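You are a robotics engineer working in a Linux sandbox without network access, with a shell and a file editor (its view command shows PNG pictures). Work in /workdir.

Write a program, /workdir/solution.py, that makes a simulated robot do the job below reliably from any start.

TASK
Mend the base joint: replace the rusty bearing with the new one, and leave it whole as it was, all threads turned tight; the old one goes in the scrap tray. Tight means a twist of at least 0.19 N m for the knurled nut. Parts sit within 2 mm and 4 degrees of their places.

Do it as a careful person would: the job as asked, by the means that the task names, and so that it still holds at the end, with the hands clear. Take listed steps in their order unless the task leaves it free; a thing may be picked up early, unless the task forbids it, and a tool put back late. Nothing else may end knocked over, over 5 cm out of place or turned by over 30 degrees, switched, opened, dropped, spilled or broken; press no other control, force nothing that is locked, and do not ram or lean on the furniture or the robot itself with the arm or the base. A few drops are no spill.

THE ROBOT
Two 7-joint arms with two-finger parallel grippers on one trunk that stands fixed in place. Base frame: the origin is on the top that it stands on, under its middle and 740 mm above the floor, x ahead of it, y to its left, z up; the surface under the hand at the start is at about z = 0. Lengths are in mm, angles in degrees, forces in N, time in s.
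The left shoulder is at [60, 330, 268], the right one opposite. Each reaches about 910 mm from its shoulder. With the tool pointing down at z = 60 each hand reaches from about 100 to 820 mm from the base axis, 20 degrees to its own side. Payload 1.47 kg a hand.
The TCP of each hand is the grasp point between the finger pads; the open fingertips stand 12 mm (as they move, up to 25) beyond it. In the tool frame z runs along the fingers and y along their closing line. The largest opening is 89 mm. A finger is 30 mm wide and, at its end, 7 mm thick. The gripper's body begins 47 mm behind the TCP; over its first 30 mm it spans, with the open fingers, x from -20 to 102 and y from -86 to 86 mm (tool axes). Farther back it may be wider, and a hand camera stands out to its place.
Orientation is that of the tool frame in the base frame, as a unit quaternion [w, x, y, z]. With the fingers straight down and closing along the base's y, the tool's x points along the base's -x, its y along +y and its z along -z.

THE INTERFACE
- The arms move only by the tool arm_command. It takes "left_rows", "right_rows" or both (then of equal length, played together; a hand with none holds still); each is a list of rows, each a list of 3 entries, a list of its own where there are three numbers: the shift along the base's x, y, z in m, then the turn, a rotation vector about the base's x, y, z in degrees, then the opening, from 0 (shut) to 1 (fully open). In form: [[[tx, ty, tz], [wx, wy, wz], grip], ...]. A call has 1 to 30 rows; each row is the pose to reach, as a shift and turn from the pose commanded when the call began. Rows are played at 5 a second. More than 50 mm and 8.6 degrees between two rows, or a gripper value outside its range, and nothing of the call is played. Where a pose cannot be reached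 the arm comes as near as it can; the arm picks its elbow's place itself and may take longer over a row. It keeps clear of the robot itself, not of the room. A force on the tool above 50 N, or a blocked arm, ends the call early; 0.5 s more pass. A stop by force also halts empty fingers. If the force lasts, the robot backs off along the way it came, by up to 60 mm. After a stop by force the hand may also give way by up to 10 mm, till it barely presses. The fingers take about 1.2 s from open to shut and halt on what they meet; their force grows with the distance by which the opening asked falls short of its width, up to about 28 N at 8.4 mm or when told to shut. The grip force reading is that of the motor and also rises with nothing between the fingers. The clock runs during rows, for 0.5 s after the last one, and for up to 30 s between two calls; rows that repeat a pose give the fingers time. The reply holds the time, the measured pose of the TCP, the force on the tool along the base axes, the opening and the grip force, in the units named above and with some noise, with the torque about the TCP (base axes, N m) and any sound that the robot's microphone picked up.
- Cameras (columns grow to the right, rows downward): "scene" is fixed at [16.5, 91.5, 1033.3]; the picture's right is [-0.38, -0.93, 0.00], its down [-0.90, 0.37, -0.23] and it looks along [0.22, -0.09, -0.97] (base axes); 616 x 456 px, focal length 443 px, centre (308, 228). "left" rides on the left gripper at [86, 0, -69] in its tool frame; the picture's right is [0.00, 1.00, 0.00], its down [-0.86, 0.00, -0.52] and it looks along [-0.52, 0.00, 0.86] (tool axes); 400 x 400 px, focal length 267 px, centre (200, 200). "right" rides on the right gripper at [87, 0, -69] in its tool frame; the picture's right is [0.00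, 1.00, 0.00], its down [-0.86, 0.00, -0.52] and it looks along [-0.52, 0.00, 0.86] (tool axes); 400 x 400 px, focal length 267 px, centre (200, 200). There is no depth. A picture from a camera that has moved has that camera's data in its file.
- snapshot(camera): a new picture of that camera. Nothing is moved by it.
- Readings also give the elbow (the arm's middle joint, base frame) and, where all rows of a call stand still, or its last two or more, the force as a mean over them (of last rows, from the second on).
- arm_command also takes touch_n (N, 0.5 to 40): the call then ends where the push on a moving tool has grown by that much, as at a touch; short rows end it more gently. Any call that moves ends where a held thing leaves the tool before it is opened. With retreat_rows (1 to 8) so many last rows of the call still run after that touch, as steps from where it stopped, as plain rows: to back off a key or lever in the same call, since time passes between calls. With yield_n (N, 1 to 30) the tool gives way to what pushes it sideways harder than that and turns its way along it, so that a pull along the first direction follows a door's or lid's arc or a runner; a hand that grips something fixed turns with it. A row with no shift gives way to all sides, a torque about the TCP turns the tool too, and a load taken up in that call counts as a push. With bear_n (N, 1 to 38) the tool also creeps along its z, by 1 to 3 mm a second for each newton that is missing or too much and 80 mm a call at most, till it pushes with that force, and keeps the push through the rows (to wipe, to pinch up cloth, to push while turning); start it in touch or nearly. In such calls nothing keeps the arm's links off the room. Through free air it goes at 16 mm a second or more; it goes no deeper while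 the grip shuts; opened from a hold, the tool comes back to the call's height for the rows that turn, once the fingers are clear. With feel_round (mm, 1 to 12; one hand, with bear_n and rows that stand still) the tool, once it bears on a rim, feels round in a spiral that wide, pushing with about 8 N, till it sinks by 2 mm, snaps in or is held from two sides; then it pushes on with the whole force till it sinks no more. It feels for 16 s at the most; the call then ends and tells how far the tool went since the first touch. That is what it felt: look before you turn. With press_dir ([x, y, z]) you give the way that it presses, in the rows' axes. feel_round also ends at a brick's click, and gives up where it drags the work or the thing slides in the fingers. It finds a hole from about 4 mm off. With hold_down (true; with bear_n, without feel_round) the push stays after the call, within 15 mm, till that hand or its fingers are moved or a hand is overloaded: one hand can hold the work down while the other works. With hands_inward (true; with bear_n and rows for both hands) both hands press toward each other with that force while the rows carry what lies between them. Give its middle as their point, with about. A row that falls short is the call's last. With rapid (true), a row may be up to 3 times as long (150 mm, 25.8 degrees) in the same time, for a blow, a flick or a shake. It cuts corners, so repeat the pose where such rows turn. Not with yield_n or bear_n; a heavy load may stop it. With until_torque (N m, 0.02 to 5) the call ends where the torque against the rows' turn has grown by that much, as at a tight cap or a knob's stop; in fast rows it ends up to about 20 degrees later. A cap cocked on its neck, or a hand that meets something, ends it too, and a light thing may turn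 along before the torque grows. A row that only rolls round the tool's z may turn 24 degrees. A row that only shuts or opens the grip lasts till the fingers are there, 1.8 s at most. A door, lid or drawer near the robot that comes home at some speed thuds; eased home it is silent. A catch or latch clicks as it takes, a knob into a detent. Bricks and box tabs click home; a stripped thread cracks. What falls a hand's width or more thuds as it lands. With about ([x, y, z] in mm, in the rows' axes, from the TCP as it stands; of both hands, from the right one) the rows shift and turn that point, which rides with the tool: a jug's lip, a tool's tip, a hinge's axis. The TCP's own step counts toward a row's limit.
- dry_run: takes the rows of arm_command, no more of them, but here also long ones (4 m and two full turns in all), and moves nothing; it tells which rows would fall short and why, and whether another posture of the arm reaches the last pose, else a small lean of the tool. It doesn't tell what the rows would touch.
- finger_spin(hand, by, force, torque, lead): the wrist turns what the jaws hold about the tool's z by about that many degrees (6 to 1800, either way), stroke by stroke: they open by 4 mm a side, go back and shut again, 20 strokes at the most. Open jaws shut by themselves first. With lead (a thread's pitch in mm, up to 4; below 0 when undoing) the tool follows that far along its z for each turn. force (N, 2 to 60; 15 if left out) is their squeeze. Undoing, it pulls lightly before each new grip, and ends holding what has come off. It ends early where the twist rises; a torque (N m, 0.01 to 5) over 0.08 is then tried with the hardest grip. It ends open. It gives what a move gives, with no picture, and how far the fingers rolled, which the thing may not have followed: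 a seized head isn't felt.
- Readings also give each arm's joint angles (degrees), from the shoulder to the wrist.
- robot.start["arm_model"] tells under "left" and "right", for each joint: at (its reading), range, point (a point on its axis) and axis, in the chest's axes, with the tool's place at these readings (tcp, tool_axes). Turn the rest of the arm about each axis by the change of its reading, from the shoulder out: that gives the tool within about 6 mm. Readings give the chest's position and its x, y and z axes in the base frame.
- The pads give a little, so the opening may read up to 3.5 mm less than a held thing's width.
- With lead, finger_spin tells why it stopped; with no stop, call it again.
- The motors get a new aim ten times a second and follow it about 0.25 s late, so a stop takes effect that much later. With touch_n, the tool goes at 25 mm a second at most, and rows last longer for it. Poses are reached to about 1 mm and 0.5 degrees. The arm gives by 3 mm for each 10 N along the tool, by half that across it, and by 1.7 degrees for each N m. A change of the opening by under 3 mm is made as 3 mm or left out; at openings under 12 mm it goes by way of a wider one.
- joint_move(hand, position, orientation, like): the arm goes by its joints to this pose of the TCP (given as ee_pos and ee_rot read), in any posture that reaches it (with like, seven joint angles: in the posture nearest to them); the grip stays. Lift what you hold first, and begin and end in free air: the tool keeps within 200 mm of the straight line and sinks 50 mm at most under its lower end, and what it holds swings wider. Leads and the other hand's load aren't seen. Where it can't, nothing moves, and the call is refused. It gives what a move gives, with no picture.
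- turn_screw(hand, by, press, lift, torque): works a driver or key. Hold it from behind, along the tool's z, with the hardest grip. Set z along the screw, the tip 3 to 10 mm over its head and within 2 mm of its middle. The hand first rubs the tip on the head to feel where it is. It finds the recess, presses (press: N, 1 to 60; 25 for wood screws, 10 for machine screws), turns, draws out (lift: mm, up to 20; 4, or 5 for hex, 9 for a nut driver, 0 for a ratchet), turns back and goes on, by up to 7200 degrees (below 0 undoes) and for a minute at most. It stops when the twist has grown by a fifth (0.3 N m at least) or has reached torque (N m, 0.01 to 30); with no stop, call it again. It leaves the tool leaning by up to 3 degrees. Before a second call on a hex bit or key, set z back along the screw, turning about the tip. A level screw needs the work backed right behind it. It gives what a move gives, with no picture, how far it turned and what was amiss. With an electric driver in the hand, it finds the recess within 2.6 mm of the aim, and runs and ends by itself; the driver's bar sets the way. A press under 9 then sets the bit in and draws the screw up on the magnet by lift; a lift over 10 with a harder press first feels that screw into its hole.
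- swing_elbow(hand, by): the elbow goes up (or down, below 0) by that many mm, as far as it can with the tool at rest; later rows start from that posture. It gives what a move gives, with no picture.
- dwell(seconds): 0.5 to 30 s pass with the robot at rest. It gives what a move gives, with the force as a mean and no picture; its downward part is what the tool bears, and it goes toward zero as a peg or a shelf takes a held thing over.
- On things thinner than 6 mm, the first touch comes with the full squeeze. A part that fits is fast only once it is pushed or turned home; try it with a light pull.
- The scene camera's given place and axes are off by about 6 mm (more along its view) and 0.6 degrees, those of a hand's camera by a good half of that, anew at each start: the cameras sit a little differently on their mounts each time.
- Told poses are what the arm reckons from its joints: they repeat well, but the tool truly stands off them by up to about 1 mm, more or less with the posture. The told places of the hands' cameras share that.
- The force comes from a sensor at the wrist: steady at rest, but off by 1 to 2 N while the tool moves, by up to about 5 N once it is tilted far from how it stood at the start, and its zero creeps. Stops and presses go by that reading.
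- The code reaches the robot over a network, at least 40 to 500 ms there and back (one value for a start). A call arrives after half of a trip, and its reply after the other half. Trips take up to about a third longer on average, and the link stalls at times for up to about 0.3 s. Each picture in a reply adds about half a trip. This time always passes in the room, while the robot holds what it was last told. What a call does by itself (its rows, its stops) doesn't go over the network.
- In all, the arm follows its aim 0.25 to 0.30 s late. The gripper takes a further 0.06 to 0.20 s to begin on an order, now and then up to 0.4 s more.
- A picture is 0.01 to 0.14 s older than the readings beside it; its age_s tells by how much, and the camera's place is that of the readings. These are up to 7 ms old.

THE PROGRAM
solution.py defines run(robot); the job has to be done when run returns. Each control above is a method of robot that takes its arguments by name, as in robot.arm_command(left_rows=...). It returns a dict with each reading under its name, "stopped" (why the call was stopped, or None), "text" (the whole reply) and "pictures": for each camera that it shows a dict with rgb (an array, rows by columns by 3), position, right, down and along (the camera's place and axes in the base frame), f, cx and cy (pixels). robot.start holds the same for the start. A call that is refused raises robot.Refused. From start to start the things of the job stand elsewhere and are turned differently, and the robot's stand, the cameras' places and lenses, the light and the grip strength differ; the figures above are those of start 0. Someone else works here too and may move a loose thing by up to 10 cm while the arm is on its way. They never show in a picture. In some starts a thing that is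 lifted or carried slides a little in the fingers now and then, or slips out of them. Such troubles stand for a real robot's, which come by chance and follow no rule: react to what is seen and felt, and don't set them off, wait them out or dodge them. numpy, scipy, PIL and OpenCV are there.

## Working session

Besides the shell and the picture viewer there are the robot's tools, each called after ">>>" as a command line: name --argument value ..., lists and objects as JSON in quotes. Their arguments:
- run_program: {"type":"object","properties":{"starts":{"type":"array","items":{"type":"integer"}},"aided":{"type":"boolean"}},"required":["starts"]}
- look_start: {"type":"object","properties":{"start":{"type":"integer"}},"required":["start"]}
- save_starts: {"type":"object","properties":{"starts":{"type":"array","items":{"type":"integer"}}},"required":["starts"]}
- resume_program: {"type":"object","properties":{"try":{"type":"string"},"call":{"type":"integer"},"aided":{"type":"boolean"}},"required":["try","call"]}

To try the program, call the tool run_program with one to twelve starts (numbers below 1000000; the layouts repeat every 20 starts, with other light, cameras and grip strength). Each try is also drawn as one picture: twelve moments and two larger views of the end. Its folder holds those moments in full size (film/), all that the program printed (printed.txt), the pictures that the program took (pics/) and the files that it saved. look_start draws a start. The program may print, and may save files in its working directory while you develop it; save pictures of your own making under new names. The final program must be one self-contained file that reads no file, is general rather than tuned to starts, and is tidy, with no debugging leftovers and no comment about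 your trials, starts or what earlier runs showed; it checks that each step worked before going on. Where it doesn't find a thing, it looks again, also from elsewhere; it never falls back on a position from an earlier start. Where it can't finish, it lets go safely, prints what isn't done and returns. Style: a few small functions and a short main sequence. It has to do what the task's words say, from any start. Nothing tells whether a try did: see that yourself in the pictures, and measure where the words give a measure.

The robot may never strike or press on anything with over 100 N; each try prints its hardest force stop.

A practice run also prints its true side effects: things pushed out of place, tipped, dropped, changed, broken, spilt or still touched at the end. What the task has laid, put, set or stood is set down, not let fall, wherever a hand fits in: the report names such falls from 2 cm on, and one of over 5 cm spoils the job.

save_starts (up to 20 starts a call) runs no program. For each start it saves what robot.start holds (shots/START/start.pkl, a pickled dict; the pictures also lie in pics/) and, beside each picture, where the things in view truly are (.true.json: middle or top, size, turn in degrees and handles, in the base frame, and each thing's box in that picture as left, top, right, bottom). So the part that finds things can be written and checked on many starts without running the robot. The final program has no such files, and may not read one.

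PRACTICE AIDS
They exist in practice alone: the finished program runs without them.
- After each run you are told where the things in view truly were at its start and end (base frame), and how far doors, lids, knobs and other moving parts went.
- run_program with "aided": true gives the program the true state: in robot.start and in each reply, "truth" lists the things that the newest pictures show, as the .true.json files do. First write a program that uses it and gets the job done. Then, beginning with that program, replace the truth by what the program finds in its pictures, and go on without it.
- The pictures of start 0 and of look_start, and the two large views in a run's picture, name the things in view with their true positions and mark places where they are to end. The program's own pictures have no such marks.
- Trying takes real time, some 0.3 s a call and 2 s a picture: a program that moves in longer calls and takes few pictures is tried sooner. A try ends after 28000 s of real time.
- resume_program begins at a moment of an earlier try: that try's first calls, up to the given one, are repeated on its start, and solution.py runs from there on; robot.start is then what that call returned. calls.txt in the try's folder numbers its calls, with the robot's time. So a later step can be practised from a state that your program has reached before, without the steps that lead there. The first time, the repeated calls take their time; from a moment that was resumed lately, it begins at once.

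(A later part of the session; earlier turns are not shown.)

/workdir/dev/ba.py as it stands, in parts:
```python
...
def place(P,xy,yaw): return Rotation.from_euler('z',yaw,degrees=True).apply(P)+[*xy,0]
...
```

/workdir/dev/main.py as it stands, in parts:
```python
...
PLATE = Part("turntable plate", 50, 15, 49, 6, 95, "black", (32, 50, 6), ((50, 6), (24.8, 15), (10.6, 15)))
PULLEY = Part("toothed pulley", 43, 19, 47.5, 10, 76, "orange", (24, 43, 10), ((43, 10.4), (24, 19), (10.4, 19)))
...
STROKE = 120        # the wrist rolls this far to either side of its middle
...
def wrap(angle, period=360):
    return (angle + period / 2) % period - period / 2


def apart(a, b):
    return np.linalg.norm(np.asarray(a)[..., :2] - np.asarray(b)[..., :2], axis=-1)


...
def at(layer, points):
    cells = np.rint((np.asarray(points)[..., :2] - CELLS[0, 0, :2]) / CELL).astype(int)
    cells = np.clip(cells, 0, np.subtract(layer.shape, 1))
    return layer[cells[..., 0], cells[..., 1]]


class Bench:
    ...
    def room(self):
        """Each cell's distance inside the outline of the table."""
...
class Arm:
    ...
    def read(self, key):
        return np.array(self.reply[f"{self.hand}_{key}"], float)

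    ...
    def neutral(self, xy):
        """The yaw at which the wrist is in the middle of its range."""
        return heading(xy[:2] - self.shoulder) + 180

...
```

```bash
cd /workdir; sed -n 330,800p dev/main.py
```

```text
        for point, ample in outline:
            points = np.array([grasp_point(part, foot, yaw, lean) + attitude(yaw, lean).apply(point) for yaw in yaws])
            room.append(at(depth(heights < max(points[0, 2], foot[2] + 1)), points) / ample)
        return np.minimum(np.min(room, 0), 1)

    def spot(self, views, part):
        """The foot of the part where it stands upright in one of the views, or None."""
        heights = self.heights(part)
        feet = CELLS + UP * np.where(heights > 30, heights, np.minimum(heights, 4) * (heights == 4))[..., None]
        found = []
        for view in views:
            places = feet[(heights < TALL) & (apart(CELLS, view.origin) < min(1.6 * view.origin[2], 480))]
            scores = view.colour_fit(part, places)
            for _ in range(3):
                place = places[scores.argmax()]
                scores[apart(places, place) < part.radius + 10] = 0
                foot = view.locate(part, place, (7, 7, 0))
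                if foot is not None:
                    found.append((view.edge_fit(part, foot[None])[0] * view.colour_fit(part, foot[None])[0], foot))
        score, foot = max(found, key=lambda pair: pair[0], default=(0, None))
        return foot if score > .38 else None


# ---------------------------------------------------------------- the arms

class Arm:
    """One arm and the pose that it was last told."""

    def __init__(self, robot, hand):
        self.robot, self.hand, self.reply = robot, hand, robot.start
        model = robot.start["arm_model"][hand]
        self.shoulder = np.add(robot.start["chest position"], model["point"][0])[:2]
        self.aim, self.lean, self.opening = self.read("ee_pos"), 0, FULL
        self.yaw = self.neutral(self.aim) + self.read("joint angles")[6] * np.sign(model["axis"][6][2])
        self.yaw += self.twist()[2]
        self.mount = np.zeros(6)    # error of the camera's told place
        self.axis = None            # the spindle, as this arm reckons
        self.load = None            # the part that it carries
        self.below = 0              # how far the load's foot hangs under the TCP

    def read(self, key):
        return np.array(self.reply[f"{self.hand}_{key}"], float)

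    def twist(self):
        measured = Rotation.from_quat(np.roll(self.read("ee_rot"), -1))
        return (measured * attitude(self.yaw, self.lean).inv()).as_rotvec(degrees=True)

    def neutral(self, xy):
        """The yaw at which the wrist is in the middle of its range."""
        return heading(xy[:2] - self.shoulder) + 180

    def within(self, xy):
        """The nearest place over which the hand can point straight down."""
        span = apart(xy, self.shoulder)
        return self.shoulder + (xy[:2] - self.shoulder) * np.clip(span, 220, 640) / span

    def holds(self, part):
        return abs(self.read("opening") - part.width) < 4

    def rows(self, poses):
        """Rows for poses given as x, y, z, yaw and lean."""
        back = attitude(self.yaw, self.lean).inv()
        return [[((pose[:3] - self.aim) / 1000).tolist(), (attitude(*pose[3:]) * back).as_rotvec(degrees=True).tolist(),
                 self.opening / FULL] for pose in poses]

    def path(self, goal, step, roll):
        """Poses from here to the goal, on a line that bends round the arm's own column."""
        line = np.linspace(np.r_[self.aim, self.yaw, self.lean], goal, 100)
        span = apart(line, self.shoulder)
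        line[:, :2] = self.shoulder + (line[:, :2] - self.shoulder) * np.maximum(
            1, min(span[0], span[-1], 250) / span)[:, None]
        moves = np.diff(line, axis=0)
        rows = np.r_[0, np.cumsum(np.maximum(np.linalg.norm(moves[:, :3], axis=1) / step,
                                             np.linalg.norm(moves[:, 3:], axis=1) / roll) + 1e-9)]
        marks = np.linspace(0, rows[-1], max(1, int(np.ceil(rows[-1] - 1e-3))) + 1)[1:]
        return np.array([np.interp(marks, rows, column) for column in line.T]).T

    def can_reach(self, point, yaw, lean):
        poses = np.vstack([self.path(np.r_[point[:2], max(TRAVEL, self.aim[2]), yaw, lean], 150, 45),
                           np.r_[point, yaw, lean]])
        return "every row" in self.robot.dry_run(**{f"{self.hand}_rows": self.rows(poses)})["text"]

    def go(self, xy=None, z=None, yaw=None, lean=None, opening=None, step=40, roll=8, **stop):
        """Move; False if the touch or torque in stop ended the move early."""
        goal = np.r_[self.aim[:2] if xy is None else xy[:2], self.aim[2] if z is None else z,
                     self.yaw if yaw is None else yaw, self.lean if lean is None else lean]
        self.opening = self.opening if opening is None else min(opening, FULL)
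        poses = self.path(goal, step, roll)
        for first in range(0, len(poses), 30):
            chunk = poses[first:first + 30]
            self.reply = self.robot.arm_command(**{f"{self.hand}_rows": self.rows(chunk)}, **stop)
            text, stopped = self.reply["text"], self.reply["stopped"]
            if "on the row's line" in text:
                self.aim = np.r_[self.aim[:2], self.read("ee_pos")[2]]
                return False
            if stopped or "out of reach" in text:
                self.adopt_measured_pose(chunk)
                if "torque grew" in text:
                    return False
                raise Setback(f"the {self.hand} arm did not get there: {stopped or 'out of reach'}")
            self.aim, (self.yaw, self.lean) = chunk[-1, :3], chunk[-1, 3:]
        if self.load and not self.holds(self.load):
            raise Setback(f"the {self.load.name} slipped out of the fingers")
        return True

    def adopt_measured_pose(self, poses):
        """Carry on from where a move along these poses was cut short, with the tool set straight again."""
        errors = []
        for self.yaw, self.lean in poses[:, 3:]:
            errors.append(np.linalg.norm(self.twist()))
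        self.aim, (self.yaw, self.lean) = self.read("ee_pos"), poses[np.argmin(errors), 3:]
        self.yaw += self.twist()[2]
        self.reply = self.robot.arm_command(
            **{f"{self.hand}_rows": [[[0, 0, 0], np.clip(-self.twist(), -4, 4).tolist(), self.opening / FULL]]})

    def over(self, xy, yaw=None, lean=0, z=TRAVEL, opening=None):
        """Rise, and go over a place; without a yaw, the wrist keeps its roll."""
        if yaw is None:
            yaw = self.neutral(xy) + np.clip(self.yaw - self.neutral(self.aim), -90, 90)
        if self.aim[2] < min(z, LOOKOUT) - 5:
            self.go(z=min(z, LOOKOUT))
        self.go(xy, max(z, self.aim[2]) if self.aim[2] > LOOKOUT - 5 > z else z, yaw, lean, opening, step=35)
        if self.aim[2] > z + 1:
            self.go(z=z)

    def grip(self, part):
        self.go(opening=0)
        return self.holds(part)

    def release(self, part):
        self.load = None
        self.go(opening=part.width + 13)

    def look(self):
        self.reply = {**self.reply, **self.robot.snapshot(camera=self.hand)}
        self.aim = (self.aim + self.read("ee_pos")) / 2    # keeps small errors from adding up
        return View(self.reply["pictures"][self.hand], self.mount)


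# ---------------------------------------------------------------- the job

class Job:
    def __init__(self, robot):
        self.robot, self.bench = robot, Bench()
        self.arms = [Arm(robot, "left"), Arm(robot, "right")]
        self.main = self.arm = None     # the arm nearest to the joint, and the one at work
        self.marks = {}                 # direction of the plate's line and the pulley's pins

    def rest(self, arm, work):
        """Draw an arm back, as far from the work as the room over the table allows."""
        room = self.bench.room()
        spots = [arm.shoulder + 260 * unit(angle) for angle in range(-70, 71, 10)]
        ahead = arm.shoulder + 220 * unit(-10 * np.sign(arm.shoulder[1]))
        spot = max([ahead] + [spot for spot in spots if at(room, spot) > 110], key=lambda spot: apart(spot, work))
        arm.over(spot, z=400, opening=FULL)

    def use(self, *places):
        """Put the arm to work that best reaches these places."""
        def cost(arm):
            spans = [apart(place, arm.shoulder) for place in places]
            misses = [not 110 < spans[0] < 690] + [not 200 < span < 690 for span in spans[1:]]
            return misses, max(spans) - 120 * (arm is self.main)
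        return self.switch(min(self.arms, key=cost), places[0])

    def switch(self, arm, work):
        if arm is not self.arm:
            self.rest(self.arms[1 - self.arms.index(arm)], work)
            self.arm = arm
        return arm

    def look_round(self, xy, z, count):
        """Views from over a place, with the wrist rolled to several sides."""
        arm, views = self.arm, []
        xy = arm.within(xy)
        yaws = sorted(arm.neutral(xy) + np.linspace(-STROKE, STROKE, count), reverse=arm.yaw > arm.neutral(arm.aim))
        arm.over(xy, yaws[0], z=z, opening=FULL)
        for yaw in yaws:
            arm.go(yaw=yaw, roll=20)
            views.append(arm.look())
        return views

    def search(self, name, detect, near):
        """Look round from one place after another until detect finds something in the views."""
        places = [p for p in grid((200, 400, 0), 200)[:, :2] + (300, 0) if p[0] > 200]
        for place in [near] + sorted(places, key=lambda p: apart(p, near)):
            if place is near or apart(place, (300, 0)) < 250 > abs(place[0] - 300) * 5 or at(self.bench.room(), place) > 110:
                self.use(place)
                views = self.look_round(place, LOOKOUT, 4)
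                for view in views:
                    self.bench.learn(view)
                found = detect(views)
                if found is not None:
                    return found
        raise Failure(f"the {name} is nowhere to be seen")

    def survey(self):
        """Find the joint, calibrate both hand cameras on it and map the table round it."""
        bench, views = self.bench, []
        joint = find_joint([View(picture) for picture in self.robot.start["pictures"].values()])
        joint = self.search("joint", find_joint, np.array([300., 0.]) if joint is None else joint)
        self.arms.sort(key=lambda arm: apart(arm.shoulder, joint))
        self.main = self.arms[0]
        for arm in self.arms[::-1]:
            self.switch(arm, joint)
            round_views = self.look_round(joint, LOOKOUT, 3) + self.look_round(joint, 175, 3)
            arm.mount, arm.axis, bench.rails = calibrate(round_views, joint)
            joint = bench.joint = arm.axis
            views += round_views
        for view in views:
            bench.learn(view)
        bench.feet = {part: np.r_[joint, part.seat] for part in (OLD, *STACK)}
        self.marks = {PLATE: bench.rails, PULLEY: bench.rails}
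        bench.tray = find_tray(views) or self.search("scrap tray", find_tray, joint)
        foot = bench.spot(views, NEW)
        bench.feet[NEW] = self.search(NEW.name, lambda views: bench.spot(views, NEW), joint) if foot is None else foot

    def square_yaw(self):
        """The yaw over the spindle at which the fingers close along the rails."""
        neutral = self.arm.neutral(self.arm.axis)
        return neutral + wrap(self.bench.rails + 90 - neutral, 180)

    def approach(self, part, foot, prefer, leans):
        """Go over a place on the table with the yaw and lean that leave the hand most room."""
        arm = self.arm
        for lean in leans:
            yaws = arm.neutral(foot) + np.arange(-STROKE, STROKE + 1, 10)
            merits = self.bench.yaws_by_room(part, foot, lean, yaws) - abs(yaws - prefer) / 1000
            for yaw in yaws[np.argsort(-merits)][:12]:
                point = grasp_point(part, foot, yaw, lean)
                if arm.can_reach(point, yaw, lean):
                    arm.over(point, yaw, lean, opening=None if arm.load else part.width + 18)
                    return
        raise Setback(f"the {arm.hand} hand cannot reach the place of the {part.name}")

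    def lift(self, part):
        """Raise the gripped part, unless something holds it back."""
        arm = self.arm
        arm.load, arm.below = part, arm.aim[2] - self.bench.feet[part][2]
        self.marks[part] = self.marks.get(part, 0) - arm.yaw
        if not arm.go(z=TRAVEL, touch_n=15):
            arm.release(part)
            raise Setback(f"the {part.name} is stuck")

    def take_off(self, part):
        """Take the part off the spindle; False if it is not on it."""
        arm = self.arm
        z = max(PALM, grasp_point(part, part.seat * UP)[2])
        arm.over(arm.axis, self.square_yaw(), opening=part.width + 16)
        arm.look()
        arm.go(z=z, touch_n=6)
        if arm.aim[2] > z + 7 or not arm.grip(part):
            arm.release(part)
            return False
        self.bench.feet[part] = np.r_[arm.axis, part.seat + arm.aim[2] - z]
        if part is NUT:
            self.bench.feet[part][2] += self.unscrew() - z
        self.lift(part)
        return True

    def unscrew(self):
        """Undo the nut until a light pull lifts it; gives the height of the TCP."""
        arm = self.arm
        z, neutral = arm.aim[2] + .5, arm.neutral(arm.axis)
        for _ in range(14):
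            arm.release(NUT)
            arm.go(z=z, yaw=neutral - STROKE, roll=23)
            if not arm.grip(NUT):
                break
            z += 1
            arm.go(z=z + .7, yaw=neutral + STROKE, roll=20)
            if arm.go(z=z + 7, step=1.5, touch_n=7):
                return z + 7
            arm.go(z=z)
        raise Setback("the nut does not come off")

    def find(self, part):
        """Look for a loose part where it last was, and then all round."""
        last = self.bench.feet[part]
        arm = self.use(last)
        arm.over(arm.within(last), opening=FULL)
        foot = self.bench.spot([arm.look()], part)
        if foot is None:
            foot = self.search(part.name, lambda views: self.bench.spot(views, part), last)
        self.bench.feet[part] = foot
        return foot

    def pick_up(self, part, goal):
        foot = self.find(part)
        arm = self.use(foot, goal)
        prefer = self.square_yaw() + self.marks[part] - self.bench.rails if part in (PLATE, PULLEY) else arm.neutral(foot)
        self.approach(part, foot, prefer, (0, -20) if apart(foot, arm.shoulder) > 185 else (-20,))
        if not arm.go(z=grasp_point(part, foot, arm.yaw, arm.lean)[2] + 55, touch_n=6):
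            raise Setback(f"something is in the way to the {part.name}")
        view = arm.look()
        foot = view.locate(part, foot, (10, 10, 0))
        if foot is None:
            raise Setback(f"the {part.name} has been moved")
        self.bench.feet[part] = foot
        if part in (PLATE, PULLEY):
            self.marks[part] = view.mark_angle(part, foot, self.marks[part])
        point = grasp_point(part, foot, arm.yaw, arm.lean)
        arm.go(point[:2])
        arm.go(z=point[2], touch_n=5)
        if arm.aim[2] > point[2] + 2.5 or not arm.grip(part):
            raise Setback(f"the fingers missed the {part.name}")
        self.lift(part)

    def set_down(self, part, foot):
        """Set the carried part on the table or in the tray, and see that it stands there."""
        arm = self.arm
        self.approach(part, foot, arm.yaw, (arm.lean,))
        arm.go(z=foot[2] + arm.below + 45)
        arm.go(z=foot[2] + arm.below - 4, touch_n=3)
        if not arm.holds(part):
            raise Setback(f"the {part.name} slipped out of the fingers")
        self.bench.feet[part] = foot
        self.marks[part] += arm.yaw
        arm.release(part)
        arm.go(z=130)
        foot = arm.look().locate(part, foot, (12, 12, 0))
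        if foot is None:
            raise Setback(f"the {part.name} is not where it was set down")
        self.bench.feet[part] = foot

    def park(self, part, near=None):
        self.set_down(part, self.bench.free_spot(self.arm, part, self.bench.joint if near is None else near))

    def scrap(self, part):
        arm, bench = self.arm, self.bench
        arm.over(bench.tray[0] - 35 * unit(arm.neutral(bench.tray[0])), arm.neutral(bench.tray[0]), z=TRAVEL)
        tray = find_tray([arm.look()])
        if tray is None:
            self.park(part)
            bench.tray = self.search("scrap tray", find_tray, bench.tray[0])
            raise Setback("the scrap tray has been moved")
        bench.tray = tray
        self.set_down(part, np.r_[tray[0], 4])

    def thread_on(self, part, z):
        """Lower the carried part over the spindle till the TCP is at z; where it catches, try close by."""
        arm = self.arm
        yaw, shifts = arm.yaw, np.vstack([np.zeros((2, 3)), ring(.7, 0, 6), ring(1.4, 0, 8)])[:, :2]
        twists = np.resize([0, 0, 2, -2, 4, -4, 6, -6], len(shifts)) * (part is PLATE)
        arm.go(z=SPINDLE_TIP + arm.below + 6)
        for shift, twist in zip(shifts, twists):
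            arm.go(arm.axis + shift, yaw=yaw + twist)
            arm.go(z=max(PALM, z - 5), touch_n=14 if part is CAP else 7)
            if arm.aim[2] < z + 2:
                return
            arm.go(z=arm.aim[2] + 4)
        raise Setback(f"the {part.name} does not go on to the spindle")

    def fit(self, part):
        """Put the carried part in its place in the stack."""
        arm, bench = self.arm, self.bench
        yaw = self.square_yaw()
        if part in (PLATE, PULLEY):
            yaw = self.marks[PULLEY if part is PLATE else part] * 0 + yaw
            target = self.marks[PULLEY] if part is PLATE else bench.rails
            yaw = arm.neutral(arm.axis) + wrap(target - self.marks[part] - arm.neutral(arm.axis))
            yaw -= 180 * np.sign(yaw - arm.neutral(arm.axis)) * (abs(yaw - arm.neutral(arm.axis)) > STROKE)
        arm.over(arm.axis, yaw)
        view = arm.look()
        expected = arm.read("ee_pos") - arm.below * UP
        foot, sharpness = climb(lambda feet: view.edge_fit(part, feet), expected, (0, 0, 12), .5)
        if sharpness < .4 or abs(foot[2] - expected[2]) > (1.6 if part in (NUT, CAP) else 2.5):
            raise Setback(f"the {part.name} has shifted in the fingers")
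        if part is PLATE:
            arm.go(yaw=yaw + wrap(target - view.mark_angle(part, foot, target), 180))
        self.thread_on(part, max(PALM, part.seat + arm.below + (10 if part is NUT else 0)))
        bench.feet[part] = np.r_[arm.axis, part.seat]
        arm.release(part)
        if part is NUT:
            self.screw_down()
        if part is CAP:
            self.press_cap()
        self.check_seat(part)

    def check_seat(self, part):
        """See that the part sits in its place; turn the pulley or the plate square to the rails."""
        arm, rails = self.arm, self.bench.rails
        for last in (False, False, False, True):
            arm.over(arm.axis, self.square_yaw())
            view = arm.look()
            foot, sharpness = climb(lambda feet: view.edge_fit(part, feet), np.r_[arm.axis, part.seat + 4], (0, 0, 6), .5)
            coloured = view.shows(part.colour, foot + ring(np.mean(part.face[:2]), part.face[2])[None]).mean()
            if sharpness < .42 or coloured < .35 or foot[2] > part.seat + 3.5:
                raise Setback(f"the {part.name} does not sit in its place")
            if part not in (PLATE, PULLEY):
                return
            self.marks[part] = view.mark_angle(part, foot, rails, 40)
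            if abs(self.marks[part] - rails) < 1.5 or last:
                return
            arm.go(z=grasp_point(part, part.seat * UP)[2], touch_n=6)
            arm.grip(part)
            arm.go(yaw=arm.yaw + rails - self.marks[part])
            arm.release(part)

    def screw_down(self):
        """Run the nut down its thread and turn it tight."""
        arm = self.arm
        z, neutral = arm.aim[2], arm.neutral(arm.axis)
        lowest = grasp_point(NUT, NUT.seat * UP)[2]
        arm.go(arm.axis)
        for stroke in range(14):
            arm.go(z=z, yaw=neutral + STROKE, roll=23)
            if not arm.grip(NUT):
                raise Setback("the nut is not on the spindle")
            z = max(z - 1, lowest)
            running = arm.go(z=z - 1, yaw=neutral - STROKE, roll=20 if stroke < 8 else 8, until_torque=.15)
            arm.release(NUT)
            if not running:
                break
        if running or stroke < 6:
            raise Setback("the nut does not run down its thread")
        arm.go(arm.axis)
        arm.go(z=lowest, yaw=neutral + STROKE, roll=23)
        zero, twist = arm.read("torque")[2], 0
        arm.grip(NUT)
        while twist < TIGHT and arm.yaw > neutral - 30:
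            arm.go(yaw=arm.yaw - 4)
            twist = max(twist, arm.read("torque")[2] - zero)
        arm.release(NUT)
        if twist < .23:
            raise Setback("the nut does not get tight")

    def press_cap(self):
        """Push the cap home with the shut fingertips."""
        arm = self.arm
        z = CAP.seat + CAP.height + fingertips(0)
        arm.over(arm.axis, arm.yaw, opening=0)
        arm.go(z=z + 8)
        arm.go(z=z - 14, touch_n=18)
        home = abs(arm.aim[2] - z) < 2.5
        arm.go(z=TRAVEL)
        arm.go(opening=50)
        if not home:
            raise Setback("the cap has not snapped home")

    def clear_hand(self):
        """Set down what the working hand still carries, and lift it clear."""
        arm = self.arm
        part = arm.load
        if part and arm.holds(part):
            self.park(part)
        elif part:
            self.bench.feet[part], arm.load = np.r_[arm.aim[:2], 0], None
            self.marks[part] += arm.yaw
        arm.go(opening=arm.read("opening") + 12)
        arm.go(z=max(TRAVEL, arm.aim[2]))

    def move(self, part, goal, deliver):
        """Take a part from wherever it is and deliver it, trying again after setbacks."""
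        for _ in range(8):
            try:
                if self.arm.load:
                    self.clear_hand()
                near_spindle = apart(self.bench.feet[part], self.bench.joint) < 40
                if not (near_spindle and self.use(self.bench.joint, goal) and self.take_off(part)):
                    self.pick_up(part, goal)
                if self.arm.lean or apart(self.arm.within(goal), goal) > 50:
                    self.park(part, goal)
                    continue
                deliver(part)
                return
            except Setback as setback:
                print(f"Trying again: {setback}.")
                if not self.arm.load:
                    self.clear_hand()
        raise Failure(f"the {part.name} could not be put in its place")
```

```bash
cd /workdir; cat dev/tail.py dev/mk.sh dev/data.py
```

```text
# ---- development logging
_run = run
def run(robot):
    import sys, pickle, traceback, inspect
    np.set_printoptions(precision=1, suppress=True, linewidth=200)
    real = sys.stdout; sys.stdout = open("out.txt", "w", buffering=1); LOG = []; T = {}
    def who(k=2):
        return "/".join(f.function for f in inspect.stack()[k:k + 4] if f.function not in ("run", "_run", "move", "w", "<lambda>", "go", "look"))
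    def partname():
        for f in inspect.stack():
            if f.function == "move": return f.frame.f_locals["part"].name
        return ""
    look0, go0, reach0 = Arm.look, Arm.go, Arm.can_reach
    def look(self):
        v = look0(self); tr = self.reply.get("truth")
        LOG.append(dict(tag=who() + ":" + partname(), hand=self.hand, pic=v.picture, truth=tr, pos=self.read("ee_pos"), yaw=self.yaw, lean=self.lean, mount=self.mount, axis=self.axis, below=self.below, opening=float(self.read("opening")), time=self.reply["time"]))
        t = [t for t in tr or [] if t["name"] == partname()]
        print(f"   look#{len(LOG) - 1} {LOG[-1]['tag']} at {self.read('ee_pos')}", *( [t[0]["centre"], "yaw", t[0]["yaw"], "tilt", t[0]["tilt"]] if t else []))
        return v
    def go(self, *a, **k):
        err = None
        try: r = go0(self, *a, **k)
        except Setback as e: err = r = e
        heard = [l for l in self.reply["text"].split("\n") if l.startswith("heard") or "out of reach" in l]
        if err or heard or "touch_n" in k or "until_torque" in k or k.get("opening") == 0 or "screw" in who():
            print(f"   go {self.reply['time']:.0f} {self.hand[0]} {who()} {k.get('touch_n', '')} -> {r} pos {self.read('ee_pos')} d {(self.read('ee_pos') - self.aim)[:2]} yaw {self.yaw - self.neutral(self.aim):.0f} F {self.read('ft_force')} T {self.read('torque')[2]:.2f} open {self.read('opening')} {' '.join(heard)[:200]}")
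        if err: raise err
        return r
    def can_reach(self, *a):
        r = reach0(self, *a)
        if not r: print("   dry no", a[0], round(a[1] - self.neutral(a[0])), a[2])
        return r
    Arm.look, Arm.go, Arm.can_reach = look, go, can_reach
    def wrapm(name):
        f = getattr(Job, name)
        def w(self, *a):
            T["job"] = self
            print(f"{name} {[getattr(x, 'name', getattr(x, '__name__', x)) for x in a]} t={self.arm.reply['time'] if self.arm else 0}")
            r = f(self, *a)
            if name == "survey": print("  ", [(a.hand, a.mount, a.axis) for a in self.arms], self.bench.rails, self.bench.tray, self.bench.feet[NEW])
            if name == "find": print("   found", r)
            return r
        setattr(Job, name, w)
    for n in ("survey", "move", "search", "find", "set_down", "clear_hand"): wrapm(n)
    try: _run(robot)
    except Exception: traceback.print_exc(file=sys.stdout)
    finally:
        pickle.dump(LOG, open("log.pkl", "wb")); sys.stdout.close(); sys.stdout = real
        print("".join(l for l in open("out.txt") if l.startswith(("Try", "The j", "Trace")))[-900:])
#!/bin/sh
cd /workdir/dev && cat main.py "${@:-tail.py}" > ../solution.py && python -c "import ast;ast.parse(open('../solution.py').read())"
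import pickle,glob,os,numpy as np,cv2
def logs():
    out={}
    for d in sorted(glob.glob('/workdir/runs/*/log.pkl')):
        out[d.split('/')[-2]]=d
    return out
def load(n): return pickle.load(open(f'/workdir/runs/{n}/log.pkl','rb'))
def sheet(ims,cols,path,scale=1,labels=None):
    ims=[np.ascontiguousarray(i if i.ndim==3 else np.dstack([i]*3)).astype(np.uint8) for i in ims]
    if scale!=1: ims=[cv2.resize(i,None,fx=scale,fy=scale,interpolation=cv2.INTER_AREA if scale<1 else cv2.INTER_CUBIC) for i in ims]
    h=max(i.shape[0] for i in ims); w=max(i.shape[1] for i in ims)
    rows=-(-len(ims)//cols); S=np.zeros((rows*h,cols*w,3),np.uint8)
    for k,i in enumerate(ims):
        i=i.copy()
        if labels: cv2.putText(i,str(labels[k]),(3,12),0,.4,(0,0,0),3); cv2.putText(i,str(labels[k]),(3,12),0,.4,(255,255,0),1)
        S[k//cols*h:k//cols*h+i.shape[0],k%cols*w:k%cols*w+i.shape[1]]=i
    cv2.imwrite(path,S[...,::-1])
```

```bash
cd /workdir; sed -n 800,820p dev/main.py; cat runs/016_start13/calls.txt | head -20; ls runs/016_start13 runs/016_start13/film
```

```text
def run(robot):
    job = Job(robot)
    try:
        job.survey()
        joint = job.bench.joint
        for part in reversed(STACK):
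            job.move(part, joint, job.park)
        job.move(OLD, job.bench.tray[0], job.scrap)
        for part in (NEW, *STACK):
            job.move(part, joint, job.fit)
        print("The joint is mended.")
    except (Setback, Failure, robot.Refused) as trouble:
        print(f"The joint is not mended: {trouble}.")
    job.clear_hand()
    job.rest(job.arm, job.bench.joint)
1 2.5 s arm_command
2 5.6 s arm_command
3 6.9 s arm_command
4 7.2 s snapshot
5 10.3 s arm_command
6 10.6 s snapshot
7 13.7 s arm_command
8 14.0 s snapshot
9 17.1 s arm_command
10 17.4 s snapshot
11 19.2 s arm_command
12 19.6 s snapshot
13 23.7 s arm_command
14 24.0 s snapshot
15 28.0 s arm_command
16 28.3 s snapshot
17 28.8 s snapshot
18 30.1 s arm_command
19 33.9 s arm_command
20 34.3 s snapshot
runs/016_start13:
calls.txt
film
film.png
log.pkl
out.txt
pics
printed.txt
solution.py

runs/016_start13/film:
00_0s.png
01_24s.png
02_63s.png
03_87s.png
04_129s.png
05_163s.png
06_233s.png
07_292s.png
08_392s.png
09_486s.png
10_635s.png
11_636s.png
```

```bash
cd /workdir; cat dev/base.py | head -150
```

```text
import numpy as np, cv2, pickle
from scipy.spatial.transform import Rotation as Rot
DOWN = Rot.from_quat([0,1,0,0])
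def tool(yaw=0., pitch=0.):
    return Rot.from_euler('z',yaw,degrees=True)*Rot.from_euler('y',-pitch,degrees=True)*DOWN
class Arm:
    def __init__(s,robot,hand):
        s.robot,s.hand=robot,hand; s.r=robot.start; s.grip=s.r[hand+'_opening']/88.9
        s.grip=min(1,max(0,s.grip))
    @property
    def pos(s): return np.array(s.r[s.hand+'_ee_pos'],float)
    @property
    def rot(s):
        w,x,y,z=s.r[s.hand+'_ee_rot']; return Rot.from_quat([x,y,z,w])
    def get(s,k): return s.r[s.hand+'_'+k]
    def rows(s,rows,**kw):
        s.r=s.robot.arm_command(**{s.hand+'_rows':rows},**kw); return s.r
    def move(s,pos=None,rot=None,grip=None,step=40,**kw):
        if grip is not None: s.grip=grip
        d=np.zeros(3) if pos is None else np.array(pos,float)-s.pos
        w=np.zeros(3) if rot is None else (rot*s.rot.inv()).as_rotvec(degrees=True)
        n=int(max(1,np.ceil(np.linalg.norm(d)/step),np.ceil(np.linalg.norm(w)/8)))
        rows=[[list(d*i/n/1000),list(w*i/n),s.grip] for i in range(1,n+1)]
        return s.rows(rows,**kw)
    def snap(s): return s.robot.snapshot(camera=s.hand)['pictures'][s.hand]
    def show(s,tag=''):
        print(tag,s.r['time'],'pos',s.pos,'F',s.get('ft_force'),'T',s.get('torque'),'open',s.get('opening'),s.get('grip_force'),'stop',s.r['stopped'])
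np.set_printoptions(precision=2,suppress=True)
def ext(w): return 12+np.sqrt(55**2-(35.465-(88.9-w)/2)**2)-42.04
def extra(r):
    keys=('time','left_','right_','chest','left j','right j')
    return ' | '.join(l for l in r['text'].split('\n') if not l.startswith(keys))
def truth(r,*names):
    for t in r.get('truth',[]):
        if 'centre' in t and (not names or any(n in t['name'] for n in names)): print('   T',t['name'],t['centre'],t['size'],t['yaw'],t['tilt'],t['foot_top_z'])
def _show(s,tag=''):
    print(tag,s.r['time'],'pos',s.pos,'F',s.get('ft_force'),'T',s.get('torque'),'open',s.get('opening'),s.get('grip_force'),'stop',s.r['stopped'],extra(s.r))
Arm.show=_show
def _show(s,tag=''):
    print(tag,s.r['time'],'pos',s.pos,'F',s.get('ft_force'),'T',s.get('torque'),'open',s.get('opening'),s.get('grip_force'),'STOP' if s.r['stopped'] else '',extra(s.r).replace('the force on the tool changed by as much as was asked; the commanded pose now lies on the row\'s line, as far along as the tool got','touch'))
Arm.show=_show
```

```bash
cd /workdir/dev && python - <<'E'
s=open('main.py').read()
def rep(a,b):
    global s
    assert s.count(a)==1,(s.count(a),a)
    s=s.replace(a,b)
rep("""        self.below = 0              # how far the load's foot hangs under the TCP
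""","""        self.below = 0              # how far the load's foot hangs under the TCP
        self.mark = 0               # direction of the load's line or pins, less the yaw
""")
rep("""        self.marks[part] = self.marks.get(part, 0) - arm.yaw
""","""        arm.mark = self.marks.get(part, 0) - arm.yaw
""")
rep("""        self.bench.feet[part] = foot
        self.marks[part] += arm.yaw
""","""        self.bench.feet[part], self.marks[part] = foot, arm.mark + arm.yaw
""")
rep("""            yaw = self.marks[PULLEY if part is PLATE else part] * 0 + yaw
            target = self.marks[PULLEY] if part is PLATE else bench.rails
            yaw = arm.neutral(arm.axis) + wrap(target - self.marks[part] - arm.neutral(arm.axis))
            yaw -= 180 * np.sign(yaw - arm.neutral(arm.axis)) * (abs(yaw - arm.neutral(arm.axis)) > STROKE)
""","""            target = self.marks[PULLEY] if part is PLATE else bench.rails
            roll = wrap(target - arm.mark - arm.neutral(arm.axis))
            yaw = arm.neutral(arm.axis) + (roll if abs(roll) < 150 else wrap(roll, 180))
""")
rep("""            self.bench.feet[part], arm.load = np.r_[arm.aim[:2], 0], None
            self.marks[part] += arm.yaw
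""","""            self.bench.feet[part], self.marks[part], arm.load = np.r_[arm.aim[:2], 0], arm.mark + arm.yaw, None
""")
rep("""            if place is near or apart(place, (300, 0)) < 250 > abs(place[0] - 300) * 5 or at(self.bench.room(), place) > 110:
""","""            if place is near or apart(place, (200, 0)) < 250 or at(self.bench.room(), place) > 110:
""")
open('main.py','w').write(s)
E
./mk.sh; grep -n "every row" -r ../runs/*/out.txt ../runs/*/printed.txt aided.py | head -3
```

```text
../runs/013_start5/printed.txt:16:0 25 190 every row is in reach
../runs/013_start5/printed.txt:17:0 25 210 every row is in reach
../runs/013_start5/printed.txt:18:0 25 230 every row is in reach
```

>>> run_program --starts '[1,2,4,14]' --aided true

```text
start 1: the program ran to its end; ended at 719 s after 437 calls; force stops 0; side effects: none; picture: runs/018_start1/film.png
truly, at the start (base frame, mm): new bearing middle [589.0, 353.0, 7.0], turned -49.0 degrees; turntable plate middle [347.0, 120.0, 103.0], turned -135.0 degrees; knurled nut middle [347.0, 120.0, 117.0], turned -135.0 degrees; dust cap middle [347.0, 120.0, 132.0], turned -135.0 degrees; joint scrap top [134.0, -47.0, 4.0], turned -134.0 degrees; base joint leaflet middle [566.0, 0.0, 133.0], turned -146.0 degrees
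truly, at the end (base frame, mm): turntable plate middle [347.0, 120.0, 103.0], turned -136.0 degrees; knurled nut middle [471.0, 240.0, 6.0], turned 45.0 degrees; dust cap middle [336.0, 275.0, 8.0], turned -131.0 degrees; rusty bearing middle [134.0, -44.0, 11.0], turned -159.0 degrees; joint scrap top [134.0, -47.0, 4.0], turned -134.0 degrees
solution.py:264: RuntimeWarning: overflow encountered in multiply
  return CELL * (inside - outside)
Trying again: the knurled nut has shifted in the fingers.
Trying again: the left arm did not get there: stopped in row 5 (left hand): the held thing left the tool; the commanded pose is now the measured one.
Trying again: the knurled nut has shifted in the fingers.
Trying again: the knurled nut has shifted in the fingers.
Trying again: the knurled nut has been moved.
Trying again: the knurled nut has shifted in the fingers.
Trying again: the knurled nut has shifted in the fingers.
Trying again: the knurled nut has shifted in the fingers.
The joint is not mended: the knurled nut could not be put in its place.

start 2: the program ran to its end; ended at 731 s after 393 calls; force stops 0; side effects: none; picture: runs/018_start2/film.png
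truly, at the start (base frame, mm): new bearing middle [552.0, 243.0, 7.0], turned -97.0 degrees; toothed pulley middle [347.0, 191.0, 88.0], turned -135.0 degrees; turntable plate middle [347.0, 191.0, 103.0], turned -135.0 degrees; knurled nut middle [347.0, 191.0, 117.0], turned -135.0 degrees; dust cap middle [347.0, 191.0, 132.0], turned -135.0 degrees; joint scrap top [190.0, 51.0, 4.0], turned -156.0 degrees; base joint leaflet middle [522.0, -38.0, 133.0], turned -139.0 degrees; scrap tray middle [190.0, 51.0, 11.0], turned -156.0 degrees
truly, at the end (base frame, mm): turntable plate middle [346.0, 191.0, 103.0], turned -135.0 degrees; knurled nut middle [347.0, 191.0, 117.0], turned -168.0 degrees; dust cap middle [347.0, 191.0, 132.0], turned -175.0 degrees; rusty bearing middle [190.0, 51.0, 11.0], turned -155.0 degrees; joint scrap top [191.0, 51.0, 4.0], turned -156.0 degrees
solution.py:264: RuntimeWarning: overflow encountered in multiply
  return CELL * (inside - outside)
Trying again: the left arm did not get there: stopped in row 2 (left hand): the held thing left the tool; the commanded pose is now the measured one.
Trying again: the left arm did not get there: stopped in row 2 (left hand): the held thing left the tool; the commanded pose is now the measured one.
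The joint is mended.

start 4: the program ran to its end; ended at 286 s after 255 calls; force stops 0; side effects: joint pulley is still touched; picture: runs/018_start4/film.png
truly, at the start (base frame, mm): new bearing middle [164.0, 242.0, 7.0], turned 0.0 degrees; turntable plate middle [210.0, 80.0, 103.0], turned -90.0 degrees; knurled nut middle [210.0, 80.0, 117.0], turned -90.0 degrees; dust cap middle [210.0, 80.0, 132.0], turned -90.0 degrees; joint scrap top [273.0, -209.0, 4.0], turned -66.0 degrees; base joint leaflet middle [489.0, 26.0, 133.0], turned -95.0 degrees; scrap tray middle [273.0, -209.0, 11.0], turned -66.0 degrees
truly, at the end (base frame, mm): new bearing middle [164.0, 242.0, 7.0], turned 0.0 degrees; toothed pulley middle [210.0, 81.0, 163.0], turned -90.0 degrees; turntable plate middle [316.0, 250.0, 8.0], turned -57.0 degrees; knurled nut middle [135.0, -86.0, 6.0], turned 116.0 degrees; dust cap middle [211.0, -81.0, 8.0], turned -90.0 degrees; rusty bearing middle [210.0, 80.0, 59.0], turned -90.0 degrees; joint scrap top [273.0, -209.0, 4.0], turned -66.0 degrees; base joint leaflet middle [489.0, 26.0, 133.0], turned -95.0 degrees; scrap tray middle [273.0, -209.0, 11.0], turned -66.0 degrees
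solution.py:264: RuntimeWarning: overflow encountered in multiply
  return CELL * (inside - outside)
Trying again: the left hand cannot reach the place of the toothed pulley.
Trying again: the left hand cannot reach the place of the toothed pulley.
Trying again: the left hand cannot reach the place of the toothed pulley.
Trying again: the left hand cannot reach the place of the toothed pulley.
Trying again: the left hand cannot reach the place of the toothed pulley.
Trying again: the left hand cannot reach the place of the toothed pulley.
Trying again: the left hand cannot reach the place of the toothed pulley.
Trying again: the left hand cannot reach the place of the toothed pulley.
The joint is not mended: the toothed pulley could not be put in its place.
Traceback (most recent call last):

start 14: the program ran to its end; ended at 743 s after 431 calls; force stops 0; side effects: none; picture: runs/018_start14/film.png
truly, at the start (base frame, mm): new bearing middle [226.0, 190.0, 7.0], turned 23.0 degrees; toothed pulley middle [360.0, 30.0, 88.0], turned -90.0 degrees; turntable plate middle [360.0, 30.0, 103.0], turned -90.0 degrees; knurled nut middle [360.0, 30.0, 117.0], turned -90.0 degrees; dust cap middle [360.0, 30.0, 132.0], turned -90.0 degrees; joint scrap top [521.0, -224.0, 4.0], turned -102.0 degrees; base joint leaflet middle [573.0, 89.0, 133.0], turned -79.0 degrees; scrap tray middle [521.0, -224.0, 11.0], turned -102.0 degrees
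truly, at the end (base frame, mm): new bearing middle [226.0, 190.0, 7.0], turned 23.0 degrees; brass spacer middle [241.0, 96.0, 5.0], turned -93.0 degrees; toothed pulley middle [190.0, -50.0, 12.0], turned -91.0 degrees; turntable plate middle [387.0, -153.0, 8.0], turned -141.0 degrees; knurled nut middle [360.0, 200.0, 6.0], turned -88.0 degrees; dust cap middle [205.0, 30.0, 8.0], turned -134.0 degrees; rusty bearing middle [249.0, -150.0, 24.0], turned 124.0 degrees; joint scrap top [521.0, -224.0, 4.0], turned -102.0 degrees
solution.py:264: RuntimeWarning: overflow encountered in multiply
  return CELL * (inside - outside)
Trying again: the left arm did not get there: stopped in row 6 (left hand): the held thing left the tool; the commanded pose is now the measured one.
Trying again: the fingers missed the turntable plate.
Trying again: the fingers missed the turntable plate.
Trying again: the fingers missed the turntable plate.
Trying again: the fingers missed the turntable plate.
Trying again: the fingers missed the turntable plate.
Trying again: the fingers missed the turntable plate.
Trying again: the left arm did not get there: stopped in row 4 (left hand): the held thing left the tool; the commanded pose is now the measured one.
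The joint is not mended: the rusty bearing is nowhere to be seen.
```

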